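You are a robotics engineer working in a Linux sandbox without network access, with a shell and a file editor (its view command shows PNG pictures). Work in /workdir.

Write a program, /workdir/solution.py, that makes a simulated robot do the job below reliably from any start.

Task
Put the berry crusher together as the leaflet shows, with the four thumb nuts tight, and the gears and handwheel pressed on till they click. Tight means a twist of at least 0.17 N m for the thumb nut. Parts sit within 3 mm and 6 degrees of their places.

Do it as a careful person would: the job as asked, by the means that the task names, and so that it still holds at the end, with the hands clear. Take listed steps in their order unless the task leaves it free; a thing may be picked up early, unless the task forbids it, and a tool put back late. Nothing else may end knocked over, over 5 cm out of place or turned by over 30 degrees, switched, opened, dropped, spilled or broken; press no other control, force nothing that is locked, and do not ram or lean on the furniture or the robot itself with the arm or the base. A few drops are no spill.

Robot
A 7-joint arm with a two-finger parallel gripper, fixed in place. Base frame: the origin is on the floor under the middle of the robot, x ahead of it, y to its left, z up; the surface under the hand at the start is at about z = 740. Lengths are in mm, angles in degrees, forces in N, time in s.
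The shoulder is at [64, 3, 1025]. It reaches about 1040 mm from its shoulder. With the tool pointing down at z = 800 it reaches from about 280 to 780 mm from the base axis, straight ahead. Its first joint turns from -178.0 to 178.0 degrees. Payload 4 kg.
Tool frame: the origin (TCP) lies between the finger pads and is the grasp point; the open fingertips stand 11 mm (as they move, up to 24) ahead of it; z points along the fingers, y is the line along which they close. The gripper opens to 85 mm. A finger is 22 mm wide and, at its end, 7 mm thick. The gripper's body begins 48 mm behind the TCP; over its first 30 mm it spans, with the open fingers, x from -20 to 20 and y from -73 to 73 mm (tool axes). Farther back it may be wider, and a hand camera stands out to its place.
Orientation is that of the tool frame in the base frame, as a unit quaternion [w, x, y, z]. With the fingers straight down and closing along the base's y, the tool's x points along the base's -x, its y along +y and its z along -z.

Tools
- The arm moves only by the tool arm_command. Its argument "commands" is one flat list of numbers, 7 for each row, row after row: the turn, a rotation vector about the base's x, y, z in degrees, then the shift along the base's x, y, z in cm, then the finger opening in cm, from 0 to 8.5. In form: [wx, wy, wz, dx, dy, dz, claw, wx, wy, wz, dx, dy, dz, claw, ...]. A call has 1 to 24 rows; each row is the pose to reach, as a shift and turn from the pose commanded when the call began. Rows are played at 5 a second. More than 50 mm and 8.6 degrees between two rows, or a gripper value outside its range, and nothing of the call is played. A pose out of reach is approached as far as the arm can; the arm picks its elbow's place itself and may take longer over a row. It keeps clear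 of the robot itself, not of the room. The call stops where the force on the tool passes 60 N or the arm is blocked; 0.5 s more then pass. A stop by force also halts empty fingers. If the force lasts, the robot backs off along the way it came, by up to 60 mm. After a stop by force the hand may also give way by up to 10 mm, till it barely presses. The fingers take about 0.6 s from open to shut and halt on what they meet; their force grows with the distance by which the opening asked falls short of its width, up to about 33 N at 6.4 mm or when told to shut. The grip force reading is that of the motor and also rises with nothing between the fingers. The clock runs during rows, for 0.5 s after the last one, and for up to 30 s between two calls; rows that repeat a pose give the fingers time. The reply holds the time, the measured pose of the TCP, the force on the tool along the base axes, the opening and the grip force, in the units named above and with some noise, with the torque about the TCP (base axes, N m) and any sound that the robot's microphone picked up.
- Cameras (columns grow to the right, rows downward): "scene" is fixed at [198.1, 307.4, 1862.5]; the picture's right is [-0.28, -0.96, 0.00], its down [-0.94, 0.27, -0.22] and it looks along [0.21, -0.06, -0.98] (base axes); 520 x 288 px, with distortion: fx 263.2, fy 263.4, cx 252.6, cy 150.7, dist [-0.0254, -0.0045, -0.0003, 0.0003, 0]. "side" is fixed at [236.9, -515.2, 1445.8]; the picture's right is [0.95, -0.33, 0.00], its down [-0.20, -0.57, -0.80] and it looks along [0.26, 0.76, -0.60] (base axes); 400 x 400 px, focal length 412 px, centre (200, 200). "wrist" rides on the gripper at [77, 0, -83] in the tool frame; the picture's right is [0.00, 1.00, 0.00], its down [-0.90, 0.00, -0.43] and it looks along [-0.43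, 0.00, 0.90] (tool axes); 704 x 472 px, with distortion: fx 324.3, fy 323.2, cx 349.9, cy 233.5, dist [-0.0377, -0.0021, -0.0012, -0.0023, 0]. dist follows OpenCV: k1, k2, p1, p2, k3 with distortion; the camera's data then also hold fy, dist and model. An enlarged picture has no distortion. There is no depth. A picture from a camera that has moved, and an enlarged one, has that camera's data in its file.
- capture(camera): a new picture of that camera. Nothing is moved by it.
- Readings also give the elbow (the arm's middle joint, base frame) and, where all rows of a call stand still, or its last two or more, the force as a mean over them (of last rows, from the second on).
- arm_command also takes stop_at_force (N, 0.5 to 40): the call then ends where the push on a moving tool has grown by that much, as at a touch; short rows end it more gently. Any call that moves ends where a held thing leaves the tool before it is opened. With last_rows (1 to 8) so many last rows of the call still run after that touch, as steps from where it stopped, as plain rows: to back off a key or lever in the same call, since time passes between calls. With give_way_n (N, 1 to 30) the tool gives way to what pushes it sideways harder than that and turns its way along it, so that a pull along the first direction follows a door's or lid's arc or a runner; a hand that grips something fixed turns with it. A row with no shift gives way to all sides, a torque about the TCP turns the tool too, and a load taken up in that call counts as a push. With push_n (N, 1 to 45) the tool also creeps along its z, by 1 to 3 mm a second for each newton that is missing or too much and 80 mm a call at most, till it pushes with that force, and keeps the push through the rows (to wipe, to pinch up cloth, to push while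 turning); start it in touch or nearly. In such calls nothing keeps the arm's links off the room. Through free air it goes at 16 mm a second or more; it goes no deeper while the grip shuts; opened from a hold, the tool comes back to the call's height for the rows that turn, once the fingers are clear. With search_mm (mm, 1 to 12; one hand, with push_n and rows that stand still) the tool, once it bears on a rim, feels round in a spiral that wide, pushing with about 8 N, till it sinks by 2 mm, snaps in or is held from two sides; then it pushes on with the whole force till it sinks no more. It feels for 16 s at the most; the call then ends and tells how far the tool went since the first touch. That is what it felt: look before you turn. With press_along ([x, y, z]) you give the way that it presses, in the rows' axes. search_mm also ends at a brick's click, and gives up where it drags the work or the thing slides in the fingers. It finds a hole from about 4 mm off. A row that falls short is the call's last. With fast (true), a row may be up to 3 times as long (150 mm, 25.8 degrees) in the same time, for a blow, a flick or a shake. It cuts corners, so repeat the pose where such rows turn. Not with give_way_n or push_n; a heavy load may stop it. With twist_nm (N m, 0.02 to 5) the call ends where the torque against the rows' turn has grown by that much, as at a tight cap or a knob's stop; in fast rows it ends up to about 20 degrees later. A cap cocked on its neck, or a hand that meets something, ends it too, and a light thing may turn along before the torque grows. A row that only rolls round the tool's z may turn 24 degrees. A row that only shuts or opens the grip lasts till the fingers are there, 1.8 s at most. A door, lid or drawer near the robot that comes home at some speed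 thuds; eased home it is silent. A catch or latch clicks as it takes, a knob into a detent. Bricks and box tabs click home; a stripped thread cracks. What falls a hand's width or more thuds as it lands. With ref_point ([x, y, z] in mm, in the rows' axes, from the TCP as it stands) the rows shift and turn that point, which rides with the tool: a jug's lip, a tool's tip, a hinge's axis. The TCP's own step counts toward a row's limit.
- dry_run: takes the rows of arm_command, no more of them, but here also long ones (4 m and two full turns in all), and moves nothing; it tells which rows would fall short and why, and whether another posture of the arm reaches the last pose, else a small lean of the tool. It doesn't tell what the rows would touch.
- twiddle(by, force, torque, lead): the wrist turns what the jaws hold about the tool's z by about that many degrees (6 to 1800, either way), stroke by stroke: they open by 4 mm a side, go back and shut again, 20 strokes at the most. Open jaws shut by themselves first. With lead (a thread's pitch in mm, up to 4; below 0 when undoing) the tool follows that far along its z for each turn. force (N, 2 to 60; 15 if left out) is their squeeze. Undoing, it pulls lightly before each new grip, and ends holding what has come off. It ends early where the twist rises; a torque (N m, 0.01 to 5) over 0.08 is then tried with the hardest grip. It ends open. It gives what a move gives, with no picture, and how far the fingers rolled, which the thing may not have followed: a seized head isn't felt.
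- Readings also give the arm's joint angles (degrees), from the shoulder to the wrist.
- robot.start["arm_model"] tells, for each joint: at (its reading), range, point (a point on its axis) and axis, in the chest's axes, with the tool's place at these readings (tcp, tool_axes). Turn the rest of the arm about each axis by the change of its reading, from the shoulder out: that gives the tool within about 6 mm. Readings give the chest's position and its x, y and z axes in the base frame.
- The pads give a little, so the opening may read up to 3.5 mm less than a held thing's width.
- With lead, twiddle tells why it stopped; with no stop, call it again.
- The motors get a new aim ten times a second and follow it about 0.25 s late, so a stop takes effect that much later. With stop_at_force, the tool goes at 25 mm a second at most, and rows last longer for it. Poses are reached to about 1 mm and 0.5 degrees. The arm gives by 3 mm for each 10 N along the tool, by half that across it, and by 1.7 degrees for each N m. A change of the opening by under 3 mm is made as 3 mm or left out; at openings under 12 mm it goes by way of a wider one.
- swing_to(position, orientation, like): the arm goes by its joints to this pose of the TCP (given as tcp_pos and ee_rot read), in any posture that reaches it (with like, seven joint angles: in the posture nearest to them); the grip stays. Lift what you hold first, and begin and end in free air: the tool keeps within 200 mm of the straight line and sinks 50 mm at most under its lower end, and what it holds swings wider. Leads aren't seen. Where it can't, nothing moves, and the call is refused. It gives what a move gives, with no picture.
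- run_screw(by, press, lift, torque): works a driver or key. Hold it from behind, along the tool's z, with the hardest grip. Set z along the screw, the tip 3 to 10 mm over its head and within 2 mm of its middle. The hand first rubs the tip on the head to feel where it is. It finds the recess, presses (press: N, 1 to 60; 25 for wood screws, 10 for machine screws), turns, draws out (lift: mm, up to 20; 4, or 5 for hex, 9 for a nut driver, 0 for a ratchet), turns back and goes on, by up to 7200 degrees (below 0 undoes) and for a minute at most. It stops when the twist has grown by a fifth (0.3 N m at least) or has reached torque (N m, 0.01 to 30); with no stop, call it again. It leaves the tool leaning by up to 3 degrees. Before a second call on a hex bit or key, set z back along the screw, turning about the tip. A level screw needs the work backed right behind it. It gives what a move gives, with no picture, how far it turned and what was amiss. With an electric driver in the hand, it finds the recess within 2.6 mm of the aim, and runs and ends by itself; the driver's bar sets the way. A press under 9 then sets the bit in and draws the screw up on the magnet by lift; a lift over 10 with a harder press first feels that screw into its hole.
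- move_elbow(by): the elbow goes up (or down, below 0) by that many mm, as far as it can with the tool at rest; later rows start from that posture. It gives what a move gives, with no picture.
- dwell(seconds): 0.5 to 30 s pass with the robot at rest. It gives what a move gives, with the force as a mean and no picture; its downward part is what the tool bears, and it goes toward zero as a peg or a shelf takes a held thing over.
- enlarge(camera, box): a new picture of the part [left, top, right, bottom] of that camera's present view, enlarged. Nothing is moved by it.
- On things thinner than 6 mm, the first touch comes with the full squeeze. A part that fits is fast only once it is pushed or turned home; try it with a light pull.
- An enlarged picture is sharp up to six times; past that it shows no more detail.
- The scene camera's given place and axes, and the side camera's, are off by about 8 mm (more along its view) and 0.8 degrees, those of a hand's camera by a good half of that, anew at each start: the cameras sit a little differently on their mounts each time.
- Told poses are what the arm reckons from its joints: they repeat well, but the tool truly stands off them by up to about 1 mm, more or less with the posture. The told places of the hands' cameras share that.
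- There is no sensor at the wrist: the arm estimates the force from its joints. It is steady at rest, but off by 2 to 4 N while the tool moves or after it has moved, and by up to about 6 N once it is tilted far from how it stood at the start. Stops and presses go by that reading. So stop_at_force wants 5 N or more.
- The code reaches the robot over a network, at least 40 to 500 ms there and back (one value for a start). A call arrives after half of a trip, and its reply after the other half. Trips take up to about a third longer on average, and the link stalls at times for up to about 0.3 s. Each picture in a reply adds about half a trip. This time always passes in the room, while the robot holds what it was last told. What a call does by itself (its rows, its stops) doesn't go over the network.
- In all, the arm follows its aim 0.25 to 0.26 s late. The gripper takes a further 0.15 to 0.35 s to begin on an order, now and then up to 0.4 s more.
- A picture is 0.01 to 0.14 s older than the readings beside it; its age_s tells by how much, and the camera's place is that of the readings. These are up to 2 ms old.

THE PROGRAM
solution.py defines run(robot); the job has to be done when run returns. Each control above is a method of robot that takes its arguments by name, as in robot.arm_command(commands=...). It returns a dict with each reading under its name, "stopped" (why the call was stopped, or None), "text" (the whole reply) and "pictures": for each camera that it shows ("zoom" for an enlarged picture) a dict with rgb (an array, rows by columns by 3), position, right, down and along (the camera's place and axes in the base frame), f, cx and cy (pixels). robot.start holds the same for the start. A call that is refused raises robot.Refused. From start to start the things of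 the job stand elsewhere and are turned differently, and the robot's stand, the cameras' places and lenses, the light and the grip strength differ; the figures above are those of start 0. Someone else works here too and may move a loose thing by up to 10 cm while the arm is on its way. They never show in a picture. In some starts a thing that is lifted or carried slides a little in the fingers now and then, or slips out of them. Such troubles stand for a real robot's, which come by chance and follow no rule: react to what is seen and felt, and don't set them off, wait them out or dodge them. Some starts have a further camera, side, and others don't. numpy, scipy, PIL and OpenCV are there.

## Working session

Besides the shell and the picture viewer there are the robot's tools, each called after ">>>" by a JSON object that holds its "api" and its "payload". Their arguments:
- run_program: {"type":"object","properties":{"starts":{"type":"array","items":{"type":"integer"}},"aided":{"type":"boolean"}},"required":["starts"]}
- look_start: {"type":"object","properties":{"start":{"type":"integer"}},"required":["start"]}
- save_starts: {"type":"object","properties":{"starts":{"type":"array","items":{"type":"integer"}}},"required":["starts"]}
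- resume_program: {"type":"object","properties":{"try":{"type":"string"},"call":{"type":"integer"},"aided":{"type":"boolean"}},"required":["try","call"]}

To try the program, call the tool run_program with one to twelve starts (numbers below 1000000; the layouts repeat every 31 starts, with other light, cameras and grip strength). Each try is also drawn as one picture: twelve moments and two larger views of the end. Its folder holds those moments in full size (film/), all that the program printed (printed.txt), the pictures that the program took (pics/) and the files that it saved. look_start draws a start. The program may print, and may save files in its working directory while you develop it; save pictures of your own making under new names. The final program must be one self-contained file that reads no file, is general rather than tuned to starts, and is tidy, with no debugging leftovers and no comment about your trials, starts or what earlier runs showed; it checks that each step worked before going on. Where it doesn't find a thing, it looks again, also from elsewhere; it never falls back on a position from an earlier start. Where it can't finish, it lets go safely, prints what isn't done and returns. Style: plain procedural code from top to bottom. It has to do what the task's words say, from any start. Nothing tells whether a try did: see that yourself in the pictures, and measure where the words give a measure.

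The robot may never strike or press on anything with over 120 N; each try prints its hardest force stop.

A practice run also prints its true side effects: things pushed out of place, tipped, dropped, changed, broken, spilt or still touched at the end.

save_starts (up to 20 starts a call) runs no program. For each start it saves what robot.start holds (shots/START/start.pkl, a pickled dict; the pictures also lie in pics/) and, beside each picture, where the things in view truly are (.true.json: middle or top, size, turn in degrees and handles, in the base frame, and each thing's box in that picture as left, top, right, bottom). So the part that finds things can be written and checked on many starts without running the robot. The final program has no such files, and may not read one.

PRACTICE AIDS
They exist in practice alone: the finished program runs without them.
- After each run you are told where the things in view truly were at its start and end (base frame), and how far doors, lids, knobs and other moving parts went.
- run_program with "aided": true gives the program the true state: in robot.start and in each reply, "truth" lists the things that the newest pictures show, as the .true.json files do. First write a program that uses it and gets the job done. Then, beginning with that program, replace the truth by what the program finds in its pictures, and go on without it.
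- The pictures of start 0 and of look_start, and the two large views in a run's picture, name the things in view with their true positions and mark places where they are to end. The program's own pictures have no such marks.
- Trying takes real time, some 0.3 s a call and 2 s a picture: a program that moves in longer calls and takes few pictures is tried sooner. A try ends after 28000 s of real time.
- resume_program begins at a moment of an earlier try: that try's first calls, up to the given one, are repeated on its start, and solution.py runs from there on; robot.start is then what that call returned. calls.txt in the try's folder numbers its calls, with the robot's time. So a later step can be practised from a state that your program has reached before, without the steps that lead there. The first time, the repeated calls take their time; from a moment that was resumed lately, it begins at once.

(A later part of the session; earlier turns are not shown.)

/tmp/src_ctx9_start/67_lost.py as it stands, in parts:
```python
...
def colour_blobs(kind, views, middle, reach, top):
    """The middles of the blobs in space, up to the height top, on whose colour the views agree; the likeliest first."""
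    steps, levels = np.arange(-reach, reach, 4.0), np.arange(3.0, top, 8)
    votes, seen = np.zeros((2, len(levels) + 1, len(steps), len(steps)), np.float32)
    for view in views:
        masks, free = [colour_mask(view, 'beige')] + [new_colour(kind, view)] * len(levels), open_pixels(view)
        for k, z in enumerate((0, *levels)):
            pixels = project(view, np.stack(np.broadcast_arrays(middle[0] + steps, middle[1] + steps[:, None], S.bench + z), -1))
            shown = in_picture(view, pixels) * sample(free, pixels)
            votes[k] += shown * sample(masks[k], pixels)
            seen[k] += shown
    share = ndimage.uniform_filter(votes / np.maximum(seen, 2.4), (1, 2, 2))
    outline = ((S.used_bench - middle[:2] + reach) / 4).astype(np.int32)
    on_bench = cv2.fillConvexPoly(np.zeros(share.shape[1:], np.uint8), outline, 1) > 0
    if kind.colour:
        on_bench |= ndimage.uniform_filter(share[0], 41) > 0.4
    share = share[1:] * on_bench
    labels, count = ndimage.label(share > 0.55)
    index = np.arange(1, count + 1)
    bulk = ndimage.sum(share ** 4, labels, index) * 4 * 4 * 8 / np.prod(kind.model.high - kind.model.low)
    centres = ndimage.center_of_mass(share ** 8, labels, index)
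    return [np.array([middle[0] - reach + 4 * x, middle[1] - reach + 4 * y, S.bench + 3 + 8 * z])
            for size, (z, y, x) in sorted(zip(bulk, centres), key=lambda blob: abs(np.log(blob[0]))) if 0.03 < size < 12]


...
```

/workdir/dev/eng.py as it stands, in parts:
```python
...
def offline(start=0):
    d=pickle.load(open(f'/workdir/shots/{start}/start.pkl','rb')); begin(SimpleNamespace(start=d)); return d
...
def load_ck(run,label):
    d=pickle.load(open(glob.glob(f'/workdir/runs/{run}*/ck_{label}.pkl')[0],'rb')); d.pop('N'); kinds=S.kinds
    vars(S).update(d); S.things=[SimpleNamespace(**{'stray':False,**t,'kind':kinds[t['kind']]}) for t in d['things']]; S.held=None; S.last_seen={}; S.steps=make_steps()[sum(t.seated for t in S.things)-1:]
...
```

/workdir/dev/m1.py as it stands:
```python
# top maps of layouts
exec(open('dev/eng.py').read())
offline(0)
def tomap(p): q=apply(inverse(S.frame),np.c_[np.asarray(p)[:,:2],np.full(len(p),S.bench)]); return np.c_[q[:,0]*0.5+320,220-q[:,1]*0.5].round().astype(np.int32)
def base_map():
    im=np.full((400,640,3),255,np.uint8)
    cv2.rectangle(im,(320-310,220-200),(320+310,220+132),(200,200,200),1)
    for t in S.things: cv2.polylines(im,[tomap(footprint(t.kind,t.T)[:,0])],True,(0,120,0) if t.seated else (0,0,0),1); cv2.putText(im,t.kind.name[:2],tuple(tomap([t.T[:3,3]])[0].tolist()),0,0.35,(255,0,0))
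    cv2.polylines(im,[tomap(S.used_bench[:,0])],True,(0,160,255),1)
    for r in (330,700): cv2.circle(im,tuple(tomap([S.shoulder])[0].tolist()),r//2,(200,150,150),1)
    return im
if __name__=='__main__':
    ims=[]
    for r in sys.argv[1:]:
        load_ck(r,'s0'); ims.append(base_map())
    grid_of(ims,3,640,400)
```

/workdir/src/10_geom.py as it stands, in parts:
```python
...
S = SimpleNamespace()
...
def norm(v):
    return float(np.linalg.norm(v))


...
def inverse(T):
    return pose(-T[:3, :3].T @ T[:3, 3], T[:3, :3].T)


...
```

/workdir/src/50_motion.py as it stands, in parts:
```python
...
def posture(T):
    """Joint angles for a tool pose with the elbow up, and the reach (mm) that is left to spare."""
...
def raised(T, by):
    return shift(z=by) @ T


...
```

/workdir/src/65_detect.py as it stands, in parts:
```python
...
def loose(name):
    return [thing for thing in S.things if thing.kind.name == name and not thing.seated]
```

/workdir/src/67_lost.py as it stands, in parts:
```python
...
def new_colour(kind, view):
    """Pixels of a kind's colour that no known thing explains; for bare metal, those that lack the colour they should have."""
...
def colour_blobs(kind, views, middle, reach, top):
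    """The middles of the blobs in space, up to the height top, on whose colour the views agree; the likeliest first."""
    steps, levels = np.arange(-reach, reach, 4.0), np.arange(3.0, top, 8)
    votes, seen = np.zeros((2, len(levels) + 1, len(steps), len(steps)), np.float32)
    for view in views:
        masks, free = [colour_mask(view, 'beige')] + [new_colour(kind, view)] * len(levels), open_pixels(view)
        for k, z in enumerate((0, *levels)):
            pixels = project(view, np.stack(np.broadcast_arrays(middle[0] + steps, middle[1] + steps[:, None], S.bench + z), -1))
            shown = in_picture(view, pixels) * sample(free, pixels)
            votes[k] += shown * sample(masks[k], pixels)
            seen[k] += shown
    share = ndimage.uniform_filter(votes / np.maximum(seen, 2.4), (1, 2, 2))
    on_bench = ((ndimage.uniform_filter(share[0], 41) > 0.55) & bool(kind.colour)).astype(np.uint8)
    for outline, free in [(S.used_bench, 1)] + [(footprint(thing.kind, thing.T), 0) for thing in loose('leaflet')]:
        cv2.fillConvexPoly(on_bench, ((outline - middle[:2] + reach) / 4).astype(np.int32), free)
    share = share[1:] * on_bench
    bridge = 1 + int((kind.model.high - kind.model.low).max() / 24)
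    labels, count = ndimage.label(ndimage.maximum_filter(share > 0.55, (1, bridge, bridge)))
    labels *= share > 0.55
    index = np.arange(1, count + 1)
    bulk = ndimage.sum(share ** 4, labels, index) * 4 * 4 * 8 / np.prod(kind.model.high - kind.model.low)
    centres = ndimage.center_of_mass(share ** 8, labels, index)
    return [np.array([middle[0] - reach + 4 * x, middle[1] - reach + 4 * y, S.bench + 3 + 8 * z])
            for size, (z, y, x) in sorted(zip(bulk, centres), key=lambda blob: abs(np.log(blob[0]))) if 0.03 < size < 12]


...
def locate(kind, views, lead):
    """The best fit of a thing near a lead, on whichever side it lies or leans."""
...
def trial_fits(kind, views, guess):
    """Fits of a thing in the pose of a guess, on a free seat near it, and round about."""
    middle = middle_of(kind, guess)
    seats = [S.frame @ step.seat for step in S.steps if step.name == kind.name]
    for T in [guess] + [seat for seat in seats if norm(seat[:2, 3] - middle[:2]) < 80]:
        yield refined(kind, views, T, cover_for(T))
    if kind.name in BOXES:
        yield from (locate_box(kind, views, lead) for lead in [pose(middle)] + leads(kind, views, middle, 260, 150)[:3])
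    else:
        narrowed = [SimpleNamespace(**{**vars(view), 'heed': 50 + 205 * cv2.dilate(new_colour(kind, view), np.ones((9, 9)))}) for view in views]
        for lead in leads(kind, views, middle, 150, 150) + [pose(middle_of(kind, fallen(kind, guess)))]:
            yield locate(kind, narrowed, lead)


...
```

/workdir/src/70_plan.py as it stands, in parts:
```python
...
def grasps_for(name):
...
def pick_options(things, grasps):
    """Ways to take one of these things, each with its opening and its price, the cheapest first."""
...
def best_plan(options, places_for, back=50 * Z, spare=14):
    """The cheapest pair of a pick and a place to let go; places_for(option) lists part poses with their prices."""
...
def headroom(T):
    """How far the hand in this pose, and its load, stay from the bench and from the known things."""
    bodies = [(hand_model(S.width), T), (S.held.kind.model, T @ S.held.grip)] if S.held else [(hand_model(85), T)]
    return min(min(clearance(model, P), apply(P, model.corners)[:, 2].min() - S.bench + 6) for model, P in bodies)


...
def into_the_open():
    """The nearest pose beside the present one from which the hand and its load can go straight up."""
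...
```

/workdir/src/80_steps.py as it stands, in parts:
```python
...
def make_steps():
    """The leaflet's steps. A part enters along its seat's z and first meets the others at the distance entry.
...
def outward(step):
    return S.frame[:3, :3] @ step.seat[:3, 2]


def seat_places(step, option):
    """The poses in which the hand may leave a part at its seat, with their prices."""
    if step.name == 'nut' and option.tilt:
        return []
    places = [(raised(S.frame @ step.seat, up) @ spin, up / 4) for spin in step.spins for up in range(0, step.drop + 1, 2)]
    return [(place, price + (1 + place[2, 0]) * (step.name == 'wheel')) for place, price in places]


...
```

```bash
cd /workdir && cp -r src /tmp/src_ctx10_start && python3 - <<'E'
import re
p='src/67_lost.py'; s=open(p).read()
old='''    bridge = 1 + int((kind.model.high - kind.model.low).max() / 24)
    labels, count = ndimage.label(ndimage.maximum_filter(share > 0.55, (1, bridge, bridge)))
    labels *= share > 0.55
'''
assert old in s
s=s.replace(old,'''    labels, count = ndimage.label(share > 0.55)
''')
old='''        narrowed = [SimpleNamespace(**{**vars(view), 'heed': 50 + 205 * cv2.dilate(new_colour(kind, view), np.ones((9, 9)))}) for view in views]
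'''
assert old in s
s=s.replace(old,'').replace('yield locate(kind, narrowed, lead)','yield locate(kind, views, lead)')
open(p,'w').write(s)
E
cp /tmp/src_ctx9_start/30_vision.py src/30_vision.py; grep -n heed src/*.py
cat > dev/strip.py <<'E'
import ast, glob, re, sys
src = ''.join(open(f).read() for f in sorted(glob.glob('/workdir/src/*.py')))
out = []
for l in src.split('\n'):
    t = l.strip()
    if re.match(r'(log|show)\(', t) or re.match(r'D = .*; log\(', t) or re.match(r'for view in views: show\(', t):
        continue
    out.append(l)
text = '\n'.join(out).rstrip('\n') + '\n'
tree = ast.parse(text)
for n in ast.walk(tree):
    assert not (isinstance(n, ast.Name) and n.id in ('log', 'show', 'checkpoint')), n.lineno
sys.stdout.write(text)
E
dev/build.sh final && wc solution.py && python3 -m pyflakes solution.py; cat src/60_find.py src/65_detect.py
```

```text
  2159  13929 103744 solution.py
# ---------------------------------------------------------------- looking

def wrist_view(picture):
    view = make_view(picture)
    view.T = view.told @ S.mount_error
    view.tool, view.width = S.tool, S.width
    view.cover = placed_planes([(n, d + 1.2) for n, d in map(planes_of, finger_solids(S.width))], S.tool)
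    return view


def look():
    return wrist_view(S.robot.capture(camera='wrist')['pictures']['wrist'])


def look_closely():
    """The part of the wrist camera's view that lies beside the fingers, enlarged twice."""
    return wrist_view(S.robot.enlarge(camera='wrist', box=[176, 46, 528, 282])['pictures']['zoom'])


def viewpoint(target, distance, roll, lean=(0, 0)):
    """A tool pose from which the camera sees the target beside the fingers."""
    sight = rotation(Y * -13) @ Z * distance + S.mount[:3, 3]
    T = hand_pose(target, roll, lean)
    for _ in range(6):
        T = hand_pose(target - T[:3, :3] @ sight, roll, lean)
    return T


def colour_mask(view, colour):
    """Pixels of a plain colour, once the light's tint and strength are taken out."""
    r, g, b = np.moveaxis((view.tone + 3) / S.tint, -1, 0)
    beige = (abs(r / g - 1.09) < 0.06) & (abs(b / g - 0.8) < 0.05) & (g > 70)
    light = np.percentile(g[beige], 70) if beige.mean() > 0.02 else 150
    tests = {'green': lambda: (g > 1.22 * r) & (g > 1.08 * b) & (g > 16),
             'red': lambda: (r > 1.7 * g) & (g < 1.45 * b) & (r > 0.3 * light),
             'blue': lambda: (b > 1.35 * r) & (b > 1.1 * g) & (b > 0.23 * light),
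             'bronze': lambda: (r > 1.2 * g) & (r < 2.2 * g) & (g > 1.55 * b) & (r > 0.27 * light),
             'black': lambda: (g < 0.7 * light) & (b > 0.84 * g) & (r < 1.25 * g) & (g < 1.12 * r) & (b < 1.2 * r),
             'paper': lambda: (g > 0.8 * light) & (b > 0.85 * g) & (b < g) & (r < 1.15 * g),
             'beige': lambda: beige & (g > 0.6 * light)}
    return tests[colour]().astype(np.uint8)


def green_patch(view):
    """The middle of the largest green patch that could be the frame, or None."""
    mask = cv2.morphologyEx(colour_mask(view, 'green'), cv2.MORPH_CLOSE, np.ones((5, 5)))
    best = (3000, None)
    for contour in cv2.findContours(mask, cv2.RETR_EXTERNAL, cv2.CHAIN_APPROX_SIMPLE)[0]:
        outline = on_level(view, contour, S.bench + 30)[:, :2].astype(np.float32)
        middle, sides, _ = cv2.minAreaRect(outline)
        area = cv2.contourArea(outline)
        if area > best[0] and max(sides) < 400 and 250 < norm(middle - S.shoulder[:2]) < 900:
            best = (area, np.array([*middle, S.bench + 50]))
    return best[1]


def flat_motions(T):
    return twists(T, (X, Y), (Z,))


def frame_in(view):
    """The frame's pose, but for half a turn, from one view; None if it is not there."""
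    middle = green_patch(view)
    if middle is None:
        return None
    model = S.kinds['frame'].model
    guesses = [flat_pose(*middle[:2], S.bench, yaw) for yaw in range(0, 180, 10)]
    T = max((coarse_fit([view], model, G, flat_motions(G), (28, 28, 5)) for G in guesses), key=lambda fit: fit[1])[0]
    T = coarse_fit([view], model, T, twists(T, (X, Y, Z), (Z,)), (4, 4, 8, 2))[0]
    T, met = fine_fit([view], model, T, twists(T, (X, Y, Z), (Z,)), spreads=(3, 2, 1.5, 1, 0.7))
    return T if met > 0.45 else None


def sweep_poses():
    return [hand_pose(S.shoulder * (1, 1, 0) + 480 * direction(bearing) + (S.bench + 380) * Z, 90)
            for bearing in (30, 60, 90, 120, 0, -30, -60, -90)]


def find_frame():
    """Take up a posture with the elbow up over the green frame and find its pose roughly."""
    pictures = S.robot.start['pictures']
    patches = [green_patch(make_view(pictures[name])) for name in ('scene', 'wrist', 'side') if name in pictures]
    hints = [within_reach(viewpoint(p, 350, 90)) for p in patches if p is not None]
    for T in hints + sweep_poses():
        try:
            if abs(wrap(S.joints[2])) > 30 or S.joints[1] < 0:
                swing(T)
            travel(T, 300)
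        except S.robot.Refused:
            continue
        patch = green_patch(look())
        if patch is not None:
            travel(within_reach(viewpoint(patch, 320, 90)), 250)
            frame = frame_in(look())
            if frame is not None:
                return frame
    raise Trouble('the frame was not found')


def adjust_camera(views, frame):
    """Solve for the camera's true place on the hand, and for the frame, from views all round the frame."""
    model = S.kinds['frame'].model
    located = []
    for view in views:
        motions = twists(raised(frame, 60), (X, Y, Z), (Z,))
        T = coarse_fit([view], model, frame, motions[:3], (14, 14, 14))[0]
        T = coarse_fit([view], model, T, motions, (3, 3, 4, 2))[0]
        T, met = fine_fit([view], model, T, twists(raised(T, 60), (X, Y, Z), (X, Y, Z)), spreads=(2, 1.5, 1, .7, .5, .4))
        if met > 0.5:
            located.append((view.told, inverse(view.T) @ T))
    if len(located) < 4:
        raise Trouble('the frame was not seen from enough sides')
    corners = np.array([(x, y, z) for x in (-70, 70) for y in (-70, 70) for z in (0, 100)], float)

    def misfit(x):
        error, F = pose(x[:3], rotation(x[3:6])), flat_pose(*x[6:])
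        gaps = [(apply(told @ error @ seen, corners) - apply(F, corners)).ravel() for told, seen in located]
        return np.concatenate(gaps + [x[:3] / 5, x[3:6], [(x[8] - S.bench) / 2]])

    x = least_squares(misfit, np.r_[np.zeros(6), frame[:3, 3], heading(frame[:3, 0])], loss='soft_l1', f_scale=0.5).x
    if np.median(abs(misfit(x))) > 0.8:
        raise Trouble('the views of the frame disagree')
    return pose(x[:3], rotation(x[3:6])), flat_pose(*x[6:])


def lettering(views, frame):
    """How white the base plate is where its word FRONT should be."""
    points = apply(frame, [(x, y, 5) for x in np.arange(-18, 18, 0.7) for y in np.arange(-83, -76, 0.7)])
    solids = placed_planes(S.kinds['frame'].model.planes, frame)
    shares = []
    for view in views:
        pixels = project(view, points)
        seen = in_picture(view, pixels) & ~hidden(solids + view.cover, points + 0.3 * Z, view.T[:3, 3])
        if seen.sum() > 150:
            shares.append(np.ptp(np.percentile(sample(view.tone, pixels[seen][None])[0, :, 0], (10, 90))))
    return np.median(shares) if shares else 0.0


def bench_tint(views):
    """How the light tints things, told by the beige bench round the frame."""
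    places = np.array([S.frame[:3, 3] + radius * direction(a) for radius in (150, 180, 210) for a in range(0, 360, 3)])
    pixels = [project(view, places) for view in views]
    colours = np.vstack([sample(view.tone, p[None])[0, in_picture(view, p)] + 3 for view, p in zip(views, pixels)])
    colours = colours[colours[:, 1] > np.median(colours[:, 1]) * 0.8]
    return (np.median(colours / colours[:, 1:2], axis=0) / (1.09, 1, 0.8)).astype(np.float32)


def calibrate():
    frame = find_frame()
    middle = frame[:3, 3] + 55 * Z
    views = []
    for distance, roll, lean in ((300, 150, (22, 0)), (235, 90, (5, 0)), (290, 90, (12, -25)), (260, 0, (12, 0)),
                                 (290, -90, (12, 25)), (235, -90, (5, 0)), (270, -150, (8, 0))):
        poses = (viewpoint(middle, distance, roll, (lean[0] + more, lean[1])) for more in (0, 8, 16, 24))
        T = next((T for T in poses if strain(T) < np.inf), None)
        if T is not None:
            travel(T, 180)
            views.append(look())
    S.mount_error, frame = adjust_camera(views, frame)
    for view in views:
        view.T = view.told @ S.mount_error
    S.frame = max((frame, frame @ turn(Z, 180)), key=lambda F: lettering(views, F))
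    S.bench = S.frame[2, 3]
    S.mount = S.mount @ S.mount_error
    S.tint = bench_tint(views)


def survey_views(radius, distance, roll):
    """Overlapping pictures of the bench, swept round the shoulder on both sides of the frame."""
    middle = heading(S.frame[:3, 3] - S.shoulder)
    views = []
    for offset in range(-72, 73, 16):
        target = S.shoulder * (1, 1, 0) + radius * direction(middle + offset) + S.bench * Z
        travel(within_reach(viewpoint(target, distance, roll)), 300, opening=85)
        views.append(look())
    return views


def begin(robot):
    S.robot = robot
    take_readings(robot.start)
    read_arm(robot.start)
    S.aim, S.opening = S.tool, 85.0
    S.bench = 740.0
    S.tint = np.ones(3, np.float32)
    S.kinds, S.hands, S.things, S.held, S.last_seen, S.shunned = make_kinds(), {}, [], None, {}, []
    S.mount = inverse(S.tool) @ make_view(robot.start['pictures']['wrist']).told
    S.mount_error, S.fastened, S.channels = np.eye(4), False, []


# ---------------------------------------------------------------- finding the loose parts

CELL, PRESENT = 2.0, 0.4
SWEEPS = ((570, 450, 90), (430, 400, 75), (700, 420, 105))


def open_pixels(view):
    """Pixels that the hand does not hide."""
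    mask = np.ones(view.rgb.shape[:2], np.uint8)
    for solid in hand_solids(view.width)[:8]:
        corners = project(view, apply(view.tool, solid.reshape(-1, 3)))
        cv2.fillConvexPoly(mask, cv2.convexHull(corners[corners[:, 0] > -9000].astype(np.int32)), 0)
    return cv2.erode(mask, np.ones((9, 9)))


def level_maps(views, places, colour):
    """What the views agree on at a level grid of places: edges in eight directions, a colour, and bare bench."""
    total, weights = np.zeros((10, *places.shape[:2]), np.float32), np.full(places.shape[:2], 0.01, np.float32)
    for view in views:
        rows, columns = (np.flatnonzero(abs(along - eye) < 420)
                         for along, eye in ((places[:, 0, 1], view.T[1, 3]), (places[0, :, 0], view.T[0, 3])))
        if min(len(rows), len(columns)) < 5:
            continue
        window = np.s_[..., rows[0]:rows[-1], columns[0]:columns[-1]]
        near = places[window[1:]]
        pixels = project(view, near)
        steepness = unit(view.T[:3, 3] - near)[..., 2] ** 8
        weight = (in_picture(view, pixels, 6) * sample(open_pixels(view), pixels) * steepness).astype(np.float32)
        total[window] += weight * np.array(edge_channels(sample(view.tone, pixels), view.grain) + [
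            sample(colour_mask(view, colour), pixels) if colour else np.ones_like(weight),
            sample(colour_mask(view, 'beige'), pixels)], np.float32)
        weights[window] += weight
    total /= weights
    return total


def gathered(maps, layers, offsets):
    """For every cell, the mean of the given layers at the given offsets (mm) from it."""
    cells = np.rint(offsets[:, :2] / CELL).astype(int)
    total = np.zeros(maps.shape[1:], np.float32)
    rows, columns = total.shape
    for layer, (u, v) in zip(layers, cells):
        if abs(u) < columns and abs(v) < rows:
            total[max(0, -v):rows - max(0, v), max(0, -u):columns - max(0, u)] += \
                maps[layer, max(0, v):rows + min(0, v), max(0, u):columns + min(0, u)]
    return total / len(cells)


def thinned(items, count):
    return items[np.linspace(0, len(items) - 1, min(count, len(items))).astype(int)]


def colour_points(kind):
    """Points of a thing, on the level of its outline, that should show its colour."""
    x, y = np.meshgrid(*np.linspace(kind.model.low[:2], kind.model.high[:2], 23).T)
    points = np.column_stack([x.ravel(), y.ravel(), np.full(x.size, max(kind.level - 1.5, 1.5))])
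    return thinned(points[inside(kind.model.walls, points, -1)], 41)


def candidates(kind, views, middle, reach, count, overlap=0.25):
    """The likeliest poses of a kind of thing at rest on the bench, within reach of a middle."""
    model = kind.model
    outline = thinned(np.flatnonzero((abs(model.points[:, 2] - kind.level) < 0.1) & (abs(model.tangents[:, 2]) < 0.1)), 71)
    size = np.linalg.norm(model.points[outline, :2], axis=1).max()
    steps = np.arange(-reach - size, reach + size, CELL)
    places = np.stack(np.broadcast_arrays(middle[0] + steps, middle[1] + steps[:, None], S.bench + kind.rest + kind.level), -1)
    maps = level_maps(views, places, kind.colour)
    yaws = np.linspace(0, kind.period, int(kind.period * min(size, 100) / 220) + 1, endpoint=False)
    best, best_yaw, patch = np.zeros(maps.shape[1:]), np.zeros(maps.shape[1:]), colour_points(kind)
    for yaw in yaws if kind.name != 'wheel' else [0]:
        R = turn(Z, yaw)
        score = gathered(maps, channel_of(apply(R, np.cross(model.tangents[outline], Z))), apply(R, model.points[outline]))
        if kind.colour:
            score *= gathered(maps, [8] * len(patch), apply(R, patch))
        best_yaw[score > best] = yaw
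        best = np.maximum(best, score)
    best *= np.minimum(3 * ndimage.uniform_filter(maps[9], int((2 * size + 40) / CELL)), 1)
    best *= np.linalg.norm(places[..., :2] - middle[:2], axis=2) < reach
    peaks = np.argwhere((best == ndimage.maximum_filter(best, 11)) & (best > 0.02))
    poses = (flat_pose(*places[v, u, :2], S.bench + kind.rest, best_yaw[v, u])
             for v, u in sorted(peaks, key=lambda peak: -best[tuple(peak)]))
    return list(islice((T for T in poses if not overlaps(kind, T, overlap)), count))


def footprint(kind, T):
    return cv2.convexHull(apply(T, kind.model.corners)[:, :2].astype(np.float32))


def overlaps(kind, T, share=0.25):
    """Whether a thing in this pose would stand where one of the known things stands."""
    own = footprint(kind, T)
    others = [footprint(thing.kind, thing.T) for thing in S.things if thing.kind.name != 'rack']
    return any(cv2.intersectConvexConvex(own, other)[0] > share * min(cv2.contourArea(own), cv2.contourArea(other))
               for other in others)


def cover_for(T, but=None):
    """The solids of the known things near a pose."""
    return [plane for thing in S.things if thing is not but and thing is not S.held and norm(thing.T[:2, 3] - T[:2, 3]) < 260
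            for plane in placed_planes(thing.kind.model.walls, thing.T)]


def colour_share(kind, views, T):
    if not kind.colour:
        return 1.0
    shares = []
    for view in views:
        pixels = project(view, apply(T, colour_points(kind)))[None]
        seen = (in_picture(view, pixels) * sample(open_pixels(view), pixels)) > 0
        shares += list(sample(colour_mask(view, kind.colour), pixels)[seen])
    return np.mean(shares) if shares else 0.0


def period_of(kind, T):
    """The turn on the bench that repeats the shape of a thing in this pose; zero if it is round."""
    return kind.period if abs(T[2, 2]) > 0.97 else 360


def rest_motions(kind, T):
    return twists(pose(T[:3, 3]), (X, Y), (Z,) if period_of(kind, T) else ())


def confirm(kind, views, T):
    """Fit a candidate to the views that see it best; gives its pose and a score from 0 to 1."""
    def sight(view):
        pixels = project(view, apply(T, thinned(kind.model.points, 30)))[None]
        return np.mean(in_picture(view, pixels) * sample(open_pixels(view), pixels)) * unit(view.T[:3, 3] - T[:3, 3])[2]
    views = sorted(views, key=sight)[-3:]
    size = abs(kind.model.points[:, :2]).max()
    spins = range(0, 360, 20) if kind.name == 'wheel' else (0, 180) if 'roller' in kind.name else (0,)
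    spans = (30, 30, 5) if kind.name == 'leaflet' else (5, 5, 10 if kind.name == 'wheel' else 300 / size)
    motions = rest_motions(kind, T)
    T = max((coarse_fit(views, kind.model, T @ turn(Z, spin), motions, spans[:len(motions)]) for spin in spins),
            key=lambda fit: fit[1])[0]
    T, met = fine_fit(views, kind.model, T, rest_motions(kind, T), spreads=(3, 2, 1.5, 1, 1))
    return T, met * (1.5 if 'gear' in kind.name else 1) * min(1, 0.2 + 1.3 * colour_share(kind, views, T))


def add_thing(kind, T, seated=False, stray=False):
    S.things.append(SimpleNamespace(kind=kind, T=T, level=T[2, 3], seated=seated, stray=stray))
    return S.things[-1]


def detect(kind, views, middle, reach, number):
    """Add up to so many things of a kind to the known things; gives them."""
    fits = [confirm(kind, views, T) for T in candidates(kind, views, middle, reach, number + 3)]
    found = []
    for T, score in sorted(fits, key=lambda fit: -fit[1]):
        log(kind.name, apply(inverse(S.frame), T[:3, 3]).round(), round(heading(T[:3, 0])), round(score, 2), overlaps(kind, T)) if score > 0.25 else None
        if score > 0.4 and len(found) < number and not overlaps(kind, T):
            found.append(add_thing(kind, T))
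    return found


def missing(kind):
    return kind.number - sum(thing.kind is kind for thing in S.things)


def survey():
    """Find the leaflet and all the parts."""
    S.things = []
    add_thing(S.kinds['frame'], S.frame, seated=True)
    for sweep in SWEEPS:
        kinds = [kind for kind in S.kinds.values() if missing(kind) > 0]
        views = survey_views(*sweep) if kinds else []
        for kind in kinds:
            detect(kind, views, S.frame[:3, 3], 620, missing(kind))
    S.used_bench = cv2.convexHull(np.vstack([footprint(thing.kind, thing.T) for thing in S.things]))
    guards = loose('guard')
    if len(guards) == 2:
        middle = (guards[0].T[:3, 3] + guards[1].T[:3, 3]) / 2
        add_thing(S.kinds['rack'], pose((*middle[:2], S.bench), guards[0].T[:3, :3]))


def loose(name):
    return [thing for thing in S.things if thing.kind.name == name and not thing.seated]
python3.13: No module named pyflakes
```

```bash
cd /workdir && cat dev/eng.py dev/m2.py; ls runs | tail -30; nproc; free -g
```

```text
import glob,pickle,sys,json,time
for _f in sorted(glob.glob('/workdir/src/[0-8]*.py')): exec(compile(open(_f).read(),_f,'exec'))
np.set_printoptions(precision=2,suppress=True,linewidth=170)
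CAL0=np.array([-0.45,0.03,-0.22,1.75,-0.08,-3.0])
def calT(c): return pose(c[3:],rotation(c[:3]))
def loadv(n,cal=None,run='005_start0'):
    p=pickle.load(open(f'/workdir/runs/{run}/{n}.pkl','rb')); v=make_view(p); v.name=n
    v.T=v.told@calT(CAL0 if cal is None else cal); v.tool=pose(p['tcp'],p['R'])
    v.cover=placed_planes([planes_of(s) for s in mirrored([box(-13,13,41,75,-70,13)],1)],v.tool)
    return v
def draw(view,items,s=1,cover=(),crop=False,gamma=0.75):
    im=(255*(view.rgb[:,:,::-1]/255.)**gamma).astype(np.uint8)
    im=cv2.resize(im,None,fx=s,fy=s,interpolation=cv2.INTER_CUBIC); allp=[]
    for m,T in items:
        e=visible_edges(view,m,T,cover)
        for p,a in zip(e.pixels,e.along):
            p=(p+0.5)*s-0.5; allp.append(p)
            cv2.line(im,tuple(np.rint((p-a*1.5)*16).astype(int).tolist()),tuple(np.rint((p+a*1.5)*16).astype(int).tolist()),(255,0,255),1,cv2.LINE_AA,4)
    if crop and allp:
        a=np.maximum(np.min(allp,0)-20,0).astype(int); b=(np.max(allp,0)+20).astype(int); im=im[a[1]:b[1],a[0]:b[0]]
    return np.ascontiguousarray(im)
def stack(rows,name='/tmp/a.png'):
    def pad(i,h,w): return cv2.copyMakeBorder(i,0,h-i.shape[0],0,w-i.shape[1],0)
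    R=[np.hstack([pad(i,max(j.shape[0] for j in r),i.shape[1]+4) for i in r]) for r in rows]
    cv2.imwrite(name,np.vstack([pad(i,i.shape[0]+4,max(j.shape[1] for j in R)) for i in R]))
def fitbox(im,w,h):
    s=min(w/im.shape[1],h/im.shape[0]); return cv2.resize(im,None,fx=s,fy=s,interpolation=cv2.INTER_AREA if s<1 else cv2.INTER_CUBIC)
def grid_of(ims,cols,w=420,h=300,name='/tmp/a.png'):
    ims=[fitbox(i,w,h) for i in ims]; stack([ims[i:i+cols] for i in range(0,len(ims),cols)],name)
def param_fit(build,P,free,views,T,step=2.0137,spreads=(1.5,1,1,.7,.5,.4,.3,.3),cal=False,perview=0.3,dofs=((X,Y),(Z,)),verbose=True):
    """fit shape parameters + pose (+ mount, + small per-view shifts)"""
    P=dict(P); base={id(v):v.T.copy() for v in views}; off=np.zeros((len(views),6)); c=np.zeros(6)
    for sp in spreads:
        m=make_model(*build(**P),step=step); D=[]
        for k in free:
            m2=make_model(*build(**{**P,k:P[k]+1e-4}),step=step)
            if len(m2.points)!=len(m.points): m2=make_model(*build(**{**P,k:P[k]-1e-4}),step=step); D.append((m.points-m2.points)/1e-4)
            else: D.append((m2.points-m.points)/1e-4)
        mo=twists(T,*dofs); n0=len(free); n1=n0+len(mo); n2=n1+6; N=n2+6*len(views); H=np.zeros((N,N)); g=np.zeros(N); mets=[]
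        for i,v in enumerate(views):
            e=visible_edges(v,m,T)
            if len(e.index)<3: continue
            wd=np.maximum(sp*e.scale,0.9); o,w=nearest_edges(edge_profiles(v,e,int(2.5*wd.max())+2),wd)
            mets.append(((w>0)&(abs(o)<1.3*wd)).mean())
            w=np.sqrt(w)/(1+(o/wd)**2)/np.maximum(0.25*e.scale,0.7)
            J=np.zeros((len(o),N))
            for k in range(n0): J[:,k]=((project(v,e.points+0.05*D[k][e.index]@T[:3,:3].T)-e.pixels)*e.normals).sum(1)/0.05
            J[:,n0:n1]=edge_rates(v,e,mo); cm=twists(v.T,(X,Y,Z),(X,Y,Z))[[3,4,5,0,1,2]]; Jc=-edge_rates(v,e,cm)
            if cal: J[:,n1:n2]=Jc
            J[:,n2+6*i:n2+6*i+6]=Jc
            J*=w[:,None]; H+=J.T@J; g+=J.T@(o*w)
        pri=np.tile(1/(perview*np.array([.15,.15,.15,1,1,1]))**2,len(views))*4
        H[np.diag_indices(N)]+=np.r_[np.full(n2,0.05),pri]; g[n2:]-=pri*off.ravel()
        d=np.linalg.solve(H,g)
        for k,n in enumerate(free): P[n]+=float(np.clip(d[k],-sp*1.5,sp*1.5))
        T=displaced(T,mo,d[n0:n1]); c+=d[n1:n2]; off+=d[n2:].reshape(-1,6)
        for i,v in enumerate(views): v.T=base[id(v)]@calT(c)@calT(off[i])
    if verbose:
        print({k:round(P[k],2) for k in free}); print('pose',T[:3,3],round(heading(T[:3,0]),2),'met',np.array(mets),'cal',c,'off sd',off.std(0))
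    return P,T,make_model(*build(**P),step=step),off
def rv(run,n):
    f=glob.glob((f'/workdir/runs/{run}v{n:03d}.pkl' if run.endswith('/') else f'/workdir/runs/{run}*/v{n:03d}.pkl'))[0]; d=pickle.load(open(f,'rb')); A=d['told']
    v=make_view(dict(rgb=cv2.imdecode(d['png'],1),position=A[:3,3],right=A[:3,0],down=A[:3,1],along=A[:3,2],f=d['focal'][0],fy=d['focal'][1],cx=d['centre'][0]+.5,cy=d['centre'][1]+.5,dist=d['dist']))
    v.T=d['T']; v.tool=d['tool']; v.width=d['width']; v.n=n
    v.cover=placed_planes([(a,b+1.2) for a,b in map(planes_of,finger_solids(d['width']))],v.tool)
    return v
def offline(start=0):
    d=pickle.load(open(f'/workdir/shots/{start}/start.pkl','rb')); begin(SimpleNamespace(start=d)); return d
def log(*a): print(*a)
def show(*a): pass
def world(run,n):
    f=glob.glob(f'/workdir/runs/{run}*/v{n:03d}.pkl')[0]; d=pickle.load(open(f,'rb'))
    S.things=[SimpleNamespace(kind=S.kinds[a],T=T,seated=s,grip=g,stray=False,level=T[2,3]) for a,T,s,g in d['things']]; S.tint=d['tint']; S.width=d['width']; S.tool=d['tool']
    S.held=next((t for t in S.things if t.grip is not None),None); S.frame=S.things[0].T; S.bench=S.frame[2,3]
    return rv(run,n)
def load_ck(run,label):
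    d=pickle.load(open(glob.glob(f'/workdir/runs/{run}*/ck_{label}.pkl')[0],'rb')); d.pop('N'); kinds=S.kinds
    vars(S).update(d); S.things=[SimpleNamespace(**{'stray':False,**t,'kind':kinds[t['kind']]}) for t in d['things']]; S.held=None; S.last_seen={}; S.steps=make_steps()[sum(t.seated for t in S.things)-1:]
def rss():
    import resource; return resource.getrusage(resource.RUSAGE_SELF).ru_maxrss//1024
def fc(T): M=inverse(S.frame)@T; return np.r_[M[:3,3],heading(M[:3,0])].round(1)
# carry routes of all steps from the checkpoints of a run
exec(open('dev/m1.py').read().split("if __name__")[0])
ims=[]
for run in sys.argv[2:]:
  steps=make_steps(); out=[]
  for k,step in enumerate(steps):
    try: load_ck(run,f's{k}')
    except IndexError: break
    S.shunned=[]
    plan=best_plan(pick_options(loose(step.name), grasps_for(step.name)), lambda option: seat_places(step, option), outward(step) * (step.entry + 32), 5)
    if not plan: continue
    o,place=plan; th=o.thing; im=base_map()
    S.held=th; th.grip=inverse(o.G); th.width=S.width=o.width; S.aim=raised(th.T@o.G,20); S.joints=posture(S.aim)[0]
    T=pose(outward(step)*(step.entry+32))@pose((S.frame@step.seat)[:3,3],place[:3,:3])@o.G
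    t=time.time(); R=low_route(T); t=time.time()-t
    if R is None: out.append(f'{step.name[:6]}:NONE'); R=high_route(T,0); col=(255,0,255)
    else: col=None
    poses=[S.aim]
    for P in R+[T]: poses+=line(poses[-1],P,25)
    hs=[headroom(P) for P in poses[2:]]; worst=min(hs); at=int(np.argmin(hs))+2
    if col is None: out.append(f'{step.name[:6]}:{len(poses)}/{worst:.0f}'+(f'@{at}' if worst<15 else '')+f'/{t:.1f}s'+('!' if max(map(strain,poses))==np.inf else ''))
    for P in poses:
        L=P@th.grip; h=apply(L,th.kind.model.corners)[:,2].min()-S.bench
        cv2.circle(im,tuple(tomap([middle_of(th.kind,L)])[0].tolist()),3,col or (0,int(max(0,200-h*2)),int(min(255,h*2))),-1)
    cv2.putText(im,step.name,(15,385),0,0.6,(0,0,0)); ims.append(im[:,60:600])
  print(run,*out,flush=True)
if sys.argv[1]=='1': grid_of(ims[:20],5,400,300)
022_start0
022_start32
022_start33
022_start34
022_start36
022_start37
022_start40
022_start42
022_start43
022_start8
023_start62
023_start63
023_start64
023_start65
023_start66
023_start67
023_start68
023_start69
023_start70
023_start71
024_start72
024_start73
024_start74
024_start75
024_start76
024_start77
024_start93
024_start94
024_start95
024_start96
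2
               total        used        free      shared  buff/cache   available
Mem:               3           0           3           0           0           3
Swap:              0           0           0
```

```bash
cd /workdir && cat > dev/o1.py <<'E'
exec(open('dev/eng.py').read())
offline(0)
for run in sys.argv[1:]:
  steps=make_steps(); out=[]; out2=[]
  for k in range(21):
    try: load_ck(run,f's{k}')
    except IndexError: break
    S.shunned=[]
    t=time.time(); P=into_the_open(); t=time.time()-t
    out.append(f'{k}:{norm((P-S.aim)[:3,3]):.0f}/{headroom(S.aim):.0f}'+(f'/{t:.1f}s' if t>.4 else ''))
    if k>=len(steps): continue
    step=steps[k]
    plan=best_plan(pick_options(loose(step.name), grasps_for(step.name)), lambda option: seat_places(step, option), outward(step) * (step.entry + 32), 5)
    if not plan: continue
    o,place=plan; th=o.thing
    S.held=th; th.grip=inverse(o.G); th.width=S.width=o.width; S.aim=raised(th.T@o.G,8); S.joints=posture(S.aim)[0]
    t=time.time(); P=into_the_open(); t=time.time()-t
    out2.append(f'{step.name[:6]}:{norm((P-S.aim)[:3,3]):.0f}/{headroom(S.aim):.0f}'+(f'/{t:.1f}s' if t>.4 else ''))
  print(run,*out,flush=True); print('     ',*out2,flush=True)
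E
(timeout 550 python3 dev/o1.py 022_start0 022_start32 022_start33 > /tmp/a.txt 2>&1 &  timeout 550 python3 dev/o1.py 022_start36 022_start37 022_start8 > /tmp/b.txt 2>&1; wait); cat /tmp/a.txt /tmp/b.txt
```

```text
022_start0 0:0/30 1:0/29 2:0/30 3:0/30 4:0/30 5:0/30 6:0/25 7:10/28 8:0/30 9:0/30 10:0/30 11:0/30 12:0/30 13:0/30 14:0/30 15:0/30 16:0/9 17:0/30 18:0/30 19:0/30
      pan:0/14 bearin:0/14 bearin:0/14 bearin:0/13 bearin:0/7 blue r:0/14 red ro:0/14 guard:0/-6 guard:0/-6 bar:0/14 bar:0/9 nut:0/14 nut:0/14 nut:0/14 nut:0/14 blue g:0/14 red ge:0/14 wheel:0/14 hopper:0/14
022_start32 0:0/30 1:0/27 2:0/30 3:0/30 4:0/30 5:0/30 6:0/29 7:10/29 8:0/30 9:0/30 10:0/30 11:0/30 12:0/30 13:0/30 14:0/30 15:0/30 16:0/15 17:0/30 18:0/30 19:0/30
      pan:0/14 bearin:0/14 bearin:0/14 bearin:0/14 blue r:0/14 red ro:0/14 guard:0/-6 guard:0/-6 bar:0/14 bar:0/9 nut:0/14 nut:0/14 nut:0/14 blue g:0/14 red ge:0/14 wheel:0/14 hopper:0/14
022_start33 0:0/30 1:0/29 2:0/30 3:0/30 4:0/30 5:0/30 6:0/30 7:0/29 8:0/30 9:0/30 10:0/30 11:0/30 12:0/30 13:0/30 14:0/30 15:0/30 16:0/30 17:0/30 18:0/30 19:0/30
      pan:0/14 bearin:0/14 bearin:0/14 bearin:0/12 bearin:0/14 blue r:0/14 red ro:0/14 guard:0/-6 guard:0/-6 bar:0/14 bar:0/14 nut:0/14 nut:0/14 nut:0/4 blue g:0/14 red ge:0/14 wheel:0/14 hopper:0/14
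022_start36 0:0/30 1:0/29 2:0/30 3:0/30 4:0/30 5:0/30 6:0/30 7:10/28 8:0/30 9:0/30 10:0/30 11:0/30 12:0/30 13:0/30 14:0/30 15:0/30 16:0/29 17:0/28 18:0/30 19:0/30
      pan:0/14 bearin:0/14 bearin:0/13 bearin:0/12 bearin:0/14 blue r:0/14 red ro:0/14 guard:0/-6 guard:0/-6 bar:0/14 bar:0/4 nut:0/14 nut:0/14 nut:0/12 blue g:0/14 red ge:0/10 wheel:0/14 hopper:0/14
022_start37 0:0/30 1:0/24 2:0/30 3:0/30 4:0/29 5:0/30 6:0/30 7:0/30 8:0/30 9:0/30 10:0/30 11:0/30 12:0/30 13:0/30 14:0/30 15:0/30 16:0/10 17:0/2 18:0/18
      pan:0/14 bearin:0/11 bearin:0/14 bearin:0/14 bearin:0/5 blue r:0/14 red ro:0/14 guard:0/-6 guard:0/-6 bar:0/14 bar:0/14 nut:0/11 nut:0/14 nut:0/12 nut:0/6 blue g:0/14 red ge:0/14 wheel:0/14 hopper:0/14
022_start8 0:0/30 1:0/28 2:0/30 3:0/30 4:0/30 5:0/30 6:0/30 7:10/28 8:0/30 9:0/30 10:0/30 11:0/30 12:0/30 13:0/30 14:0/30 15:0/30 16:0/29 17:0/30 18:0/30 19:0/30
      pan:0/14 bearin:0/14 bearin:0/14 bearin:0/14 bearin:0/14 blue r:0/14 red ro:0/14 guard:0/-6 guard:0/-6 bar:0/14 bar:0/6 nut:0/14 nut:0/14 nut:0/14 nut:0/14 blue g:0/14 red ge:0/11 wheel:0/14 hopper:0/14
```

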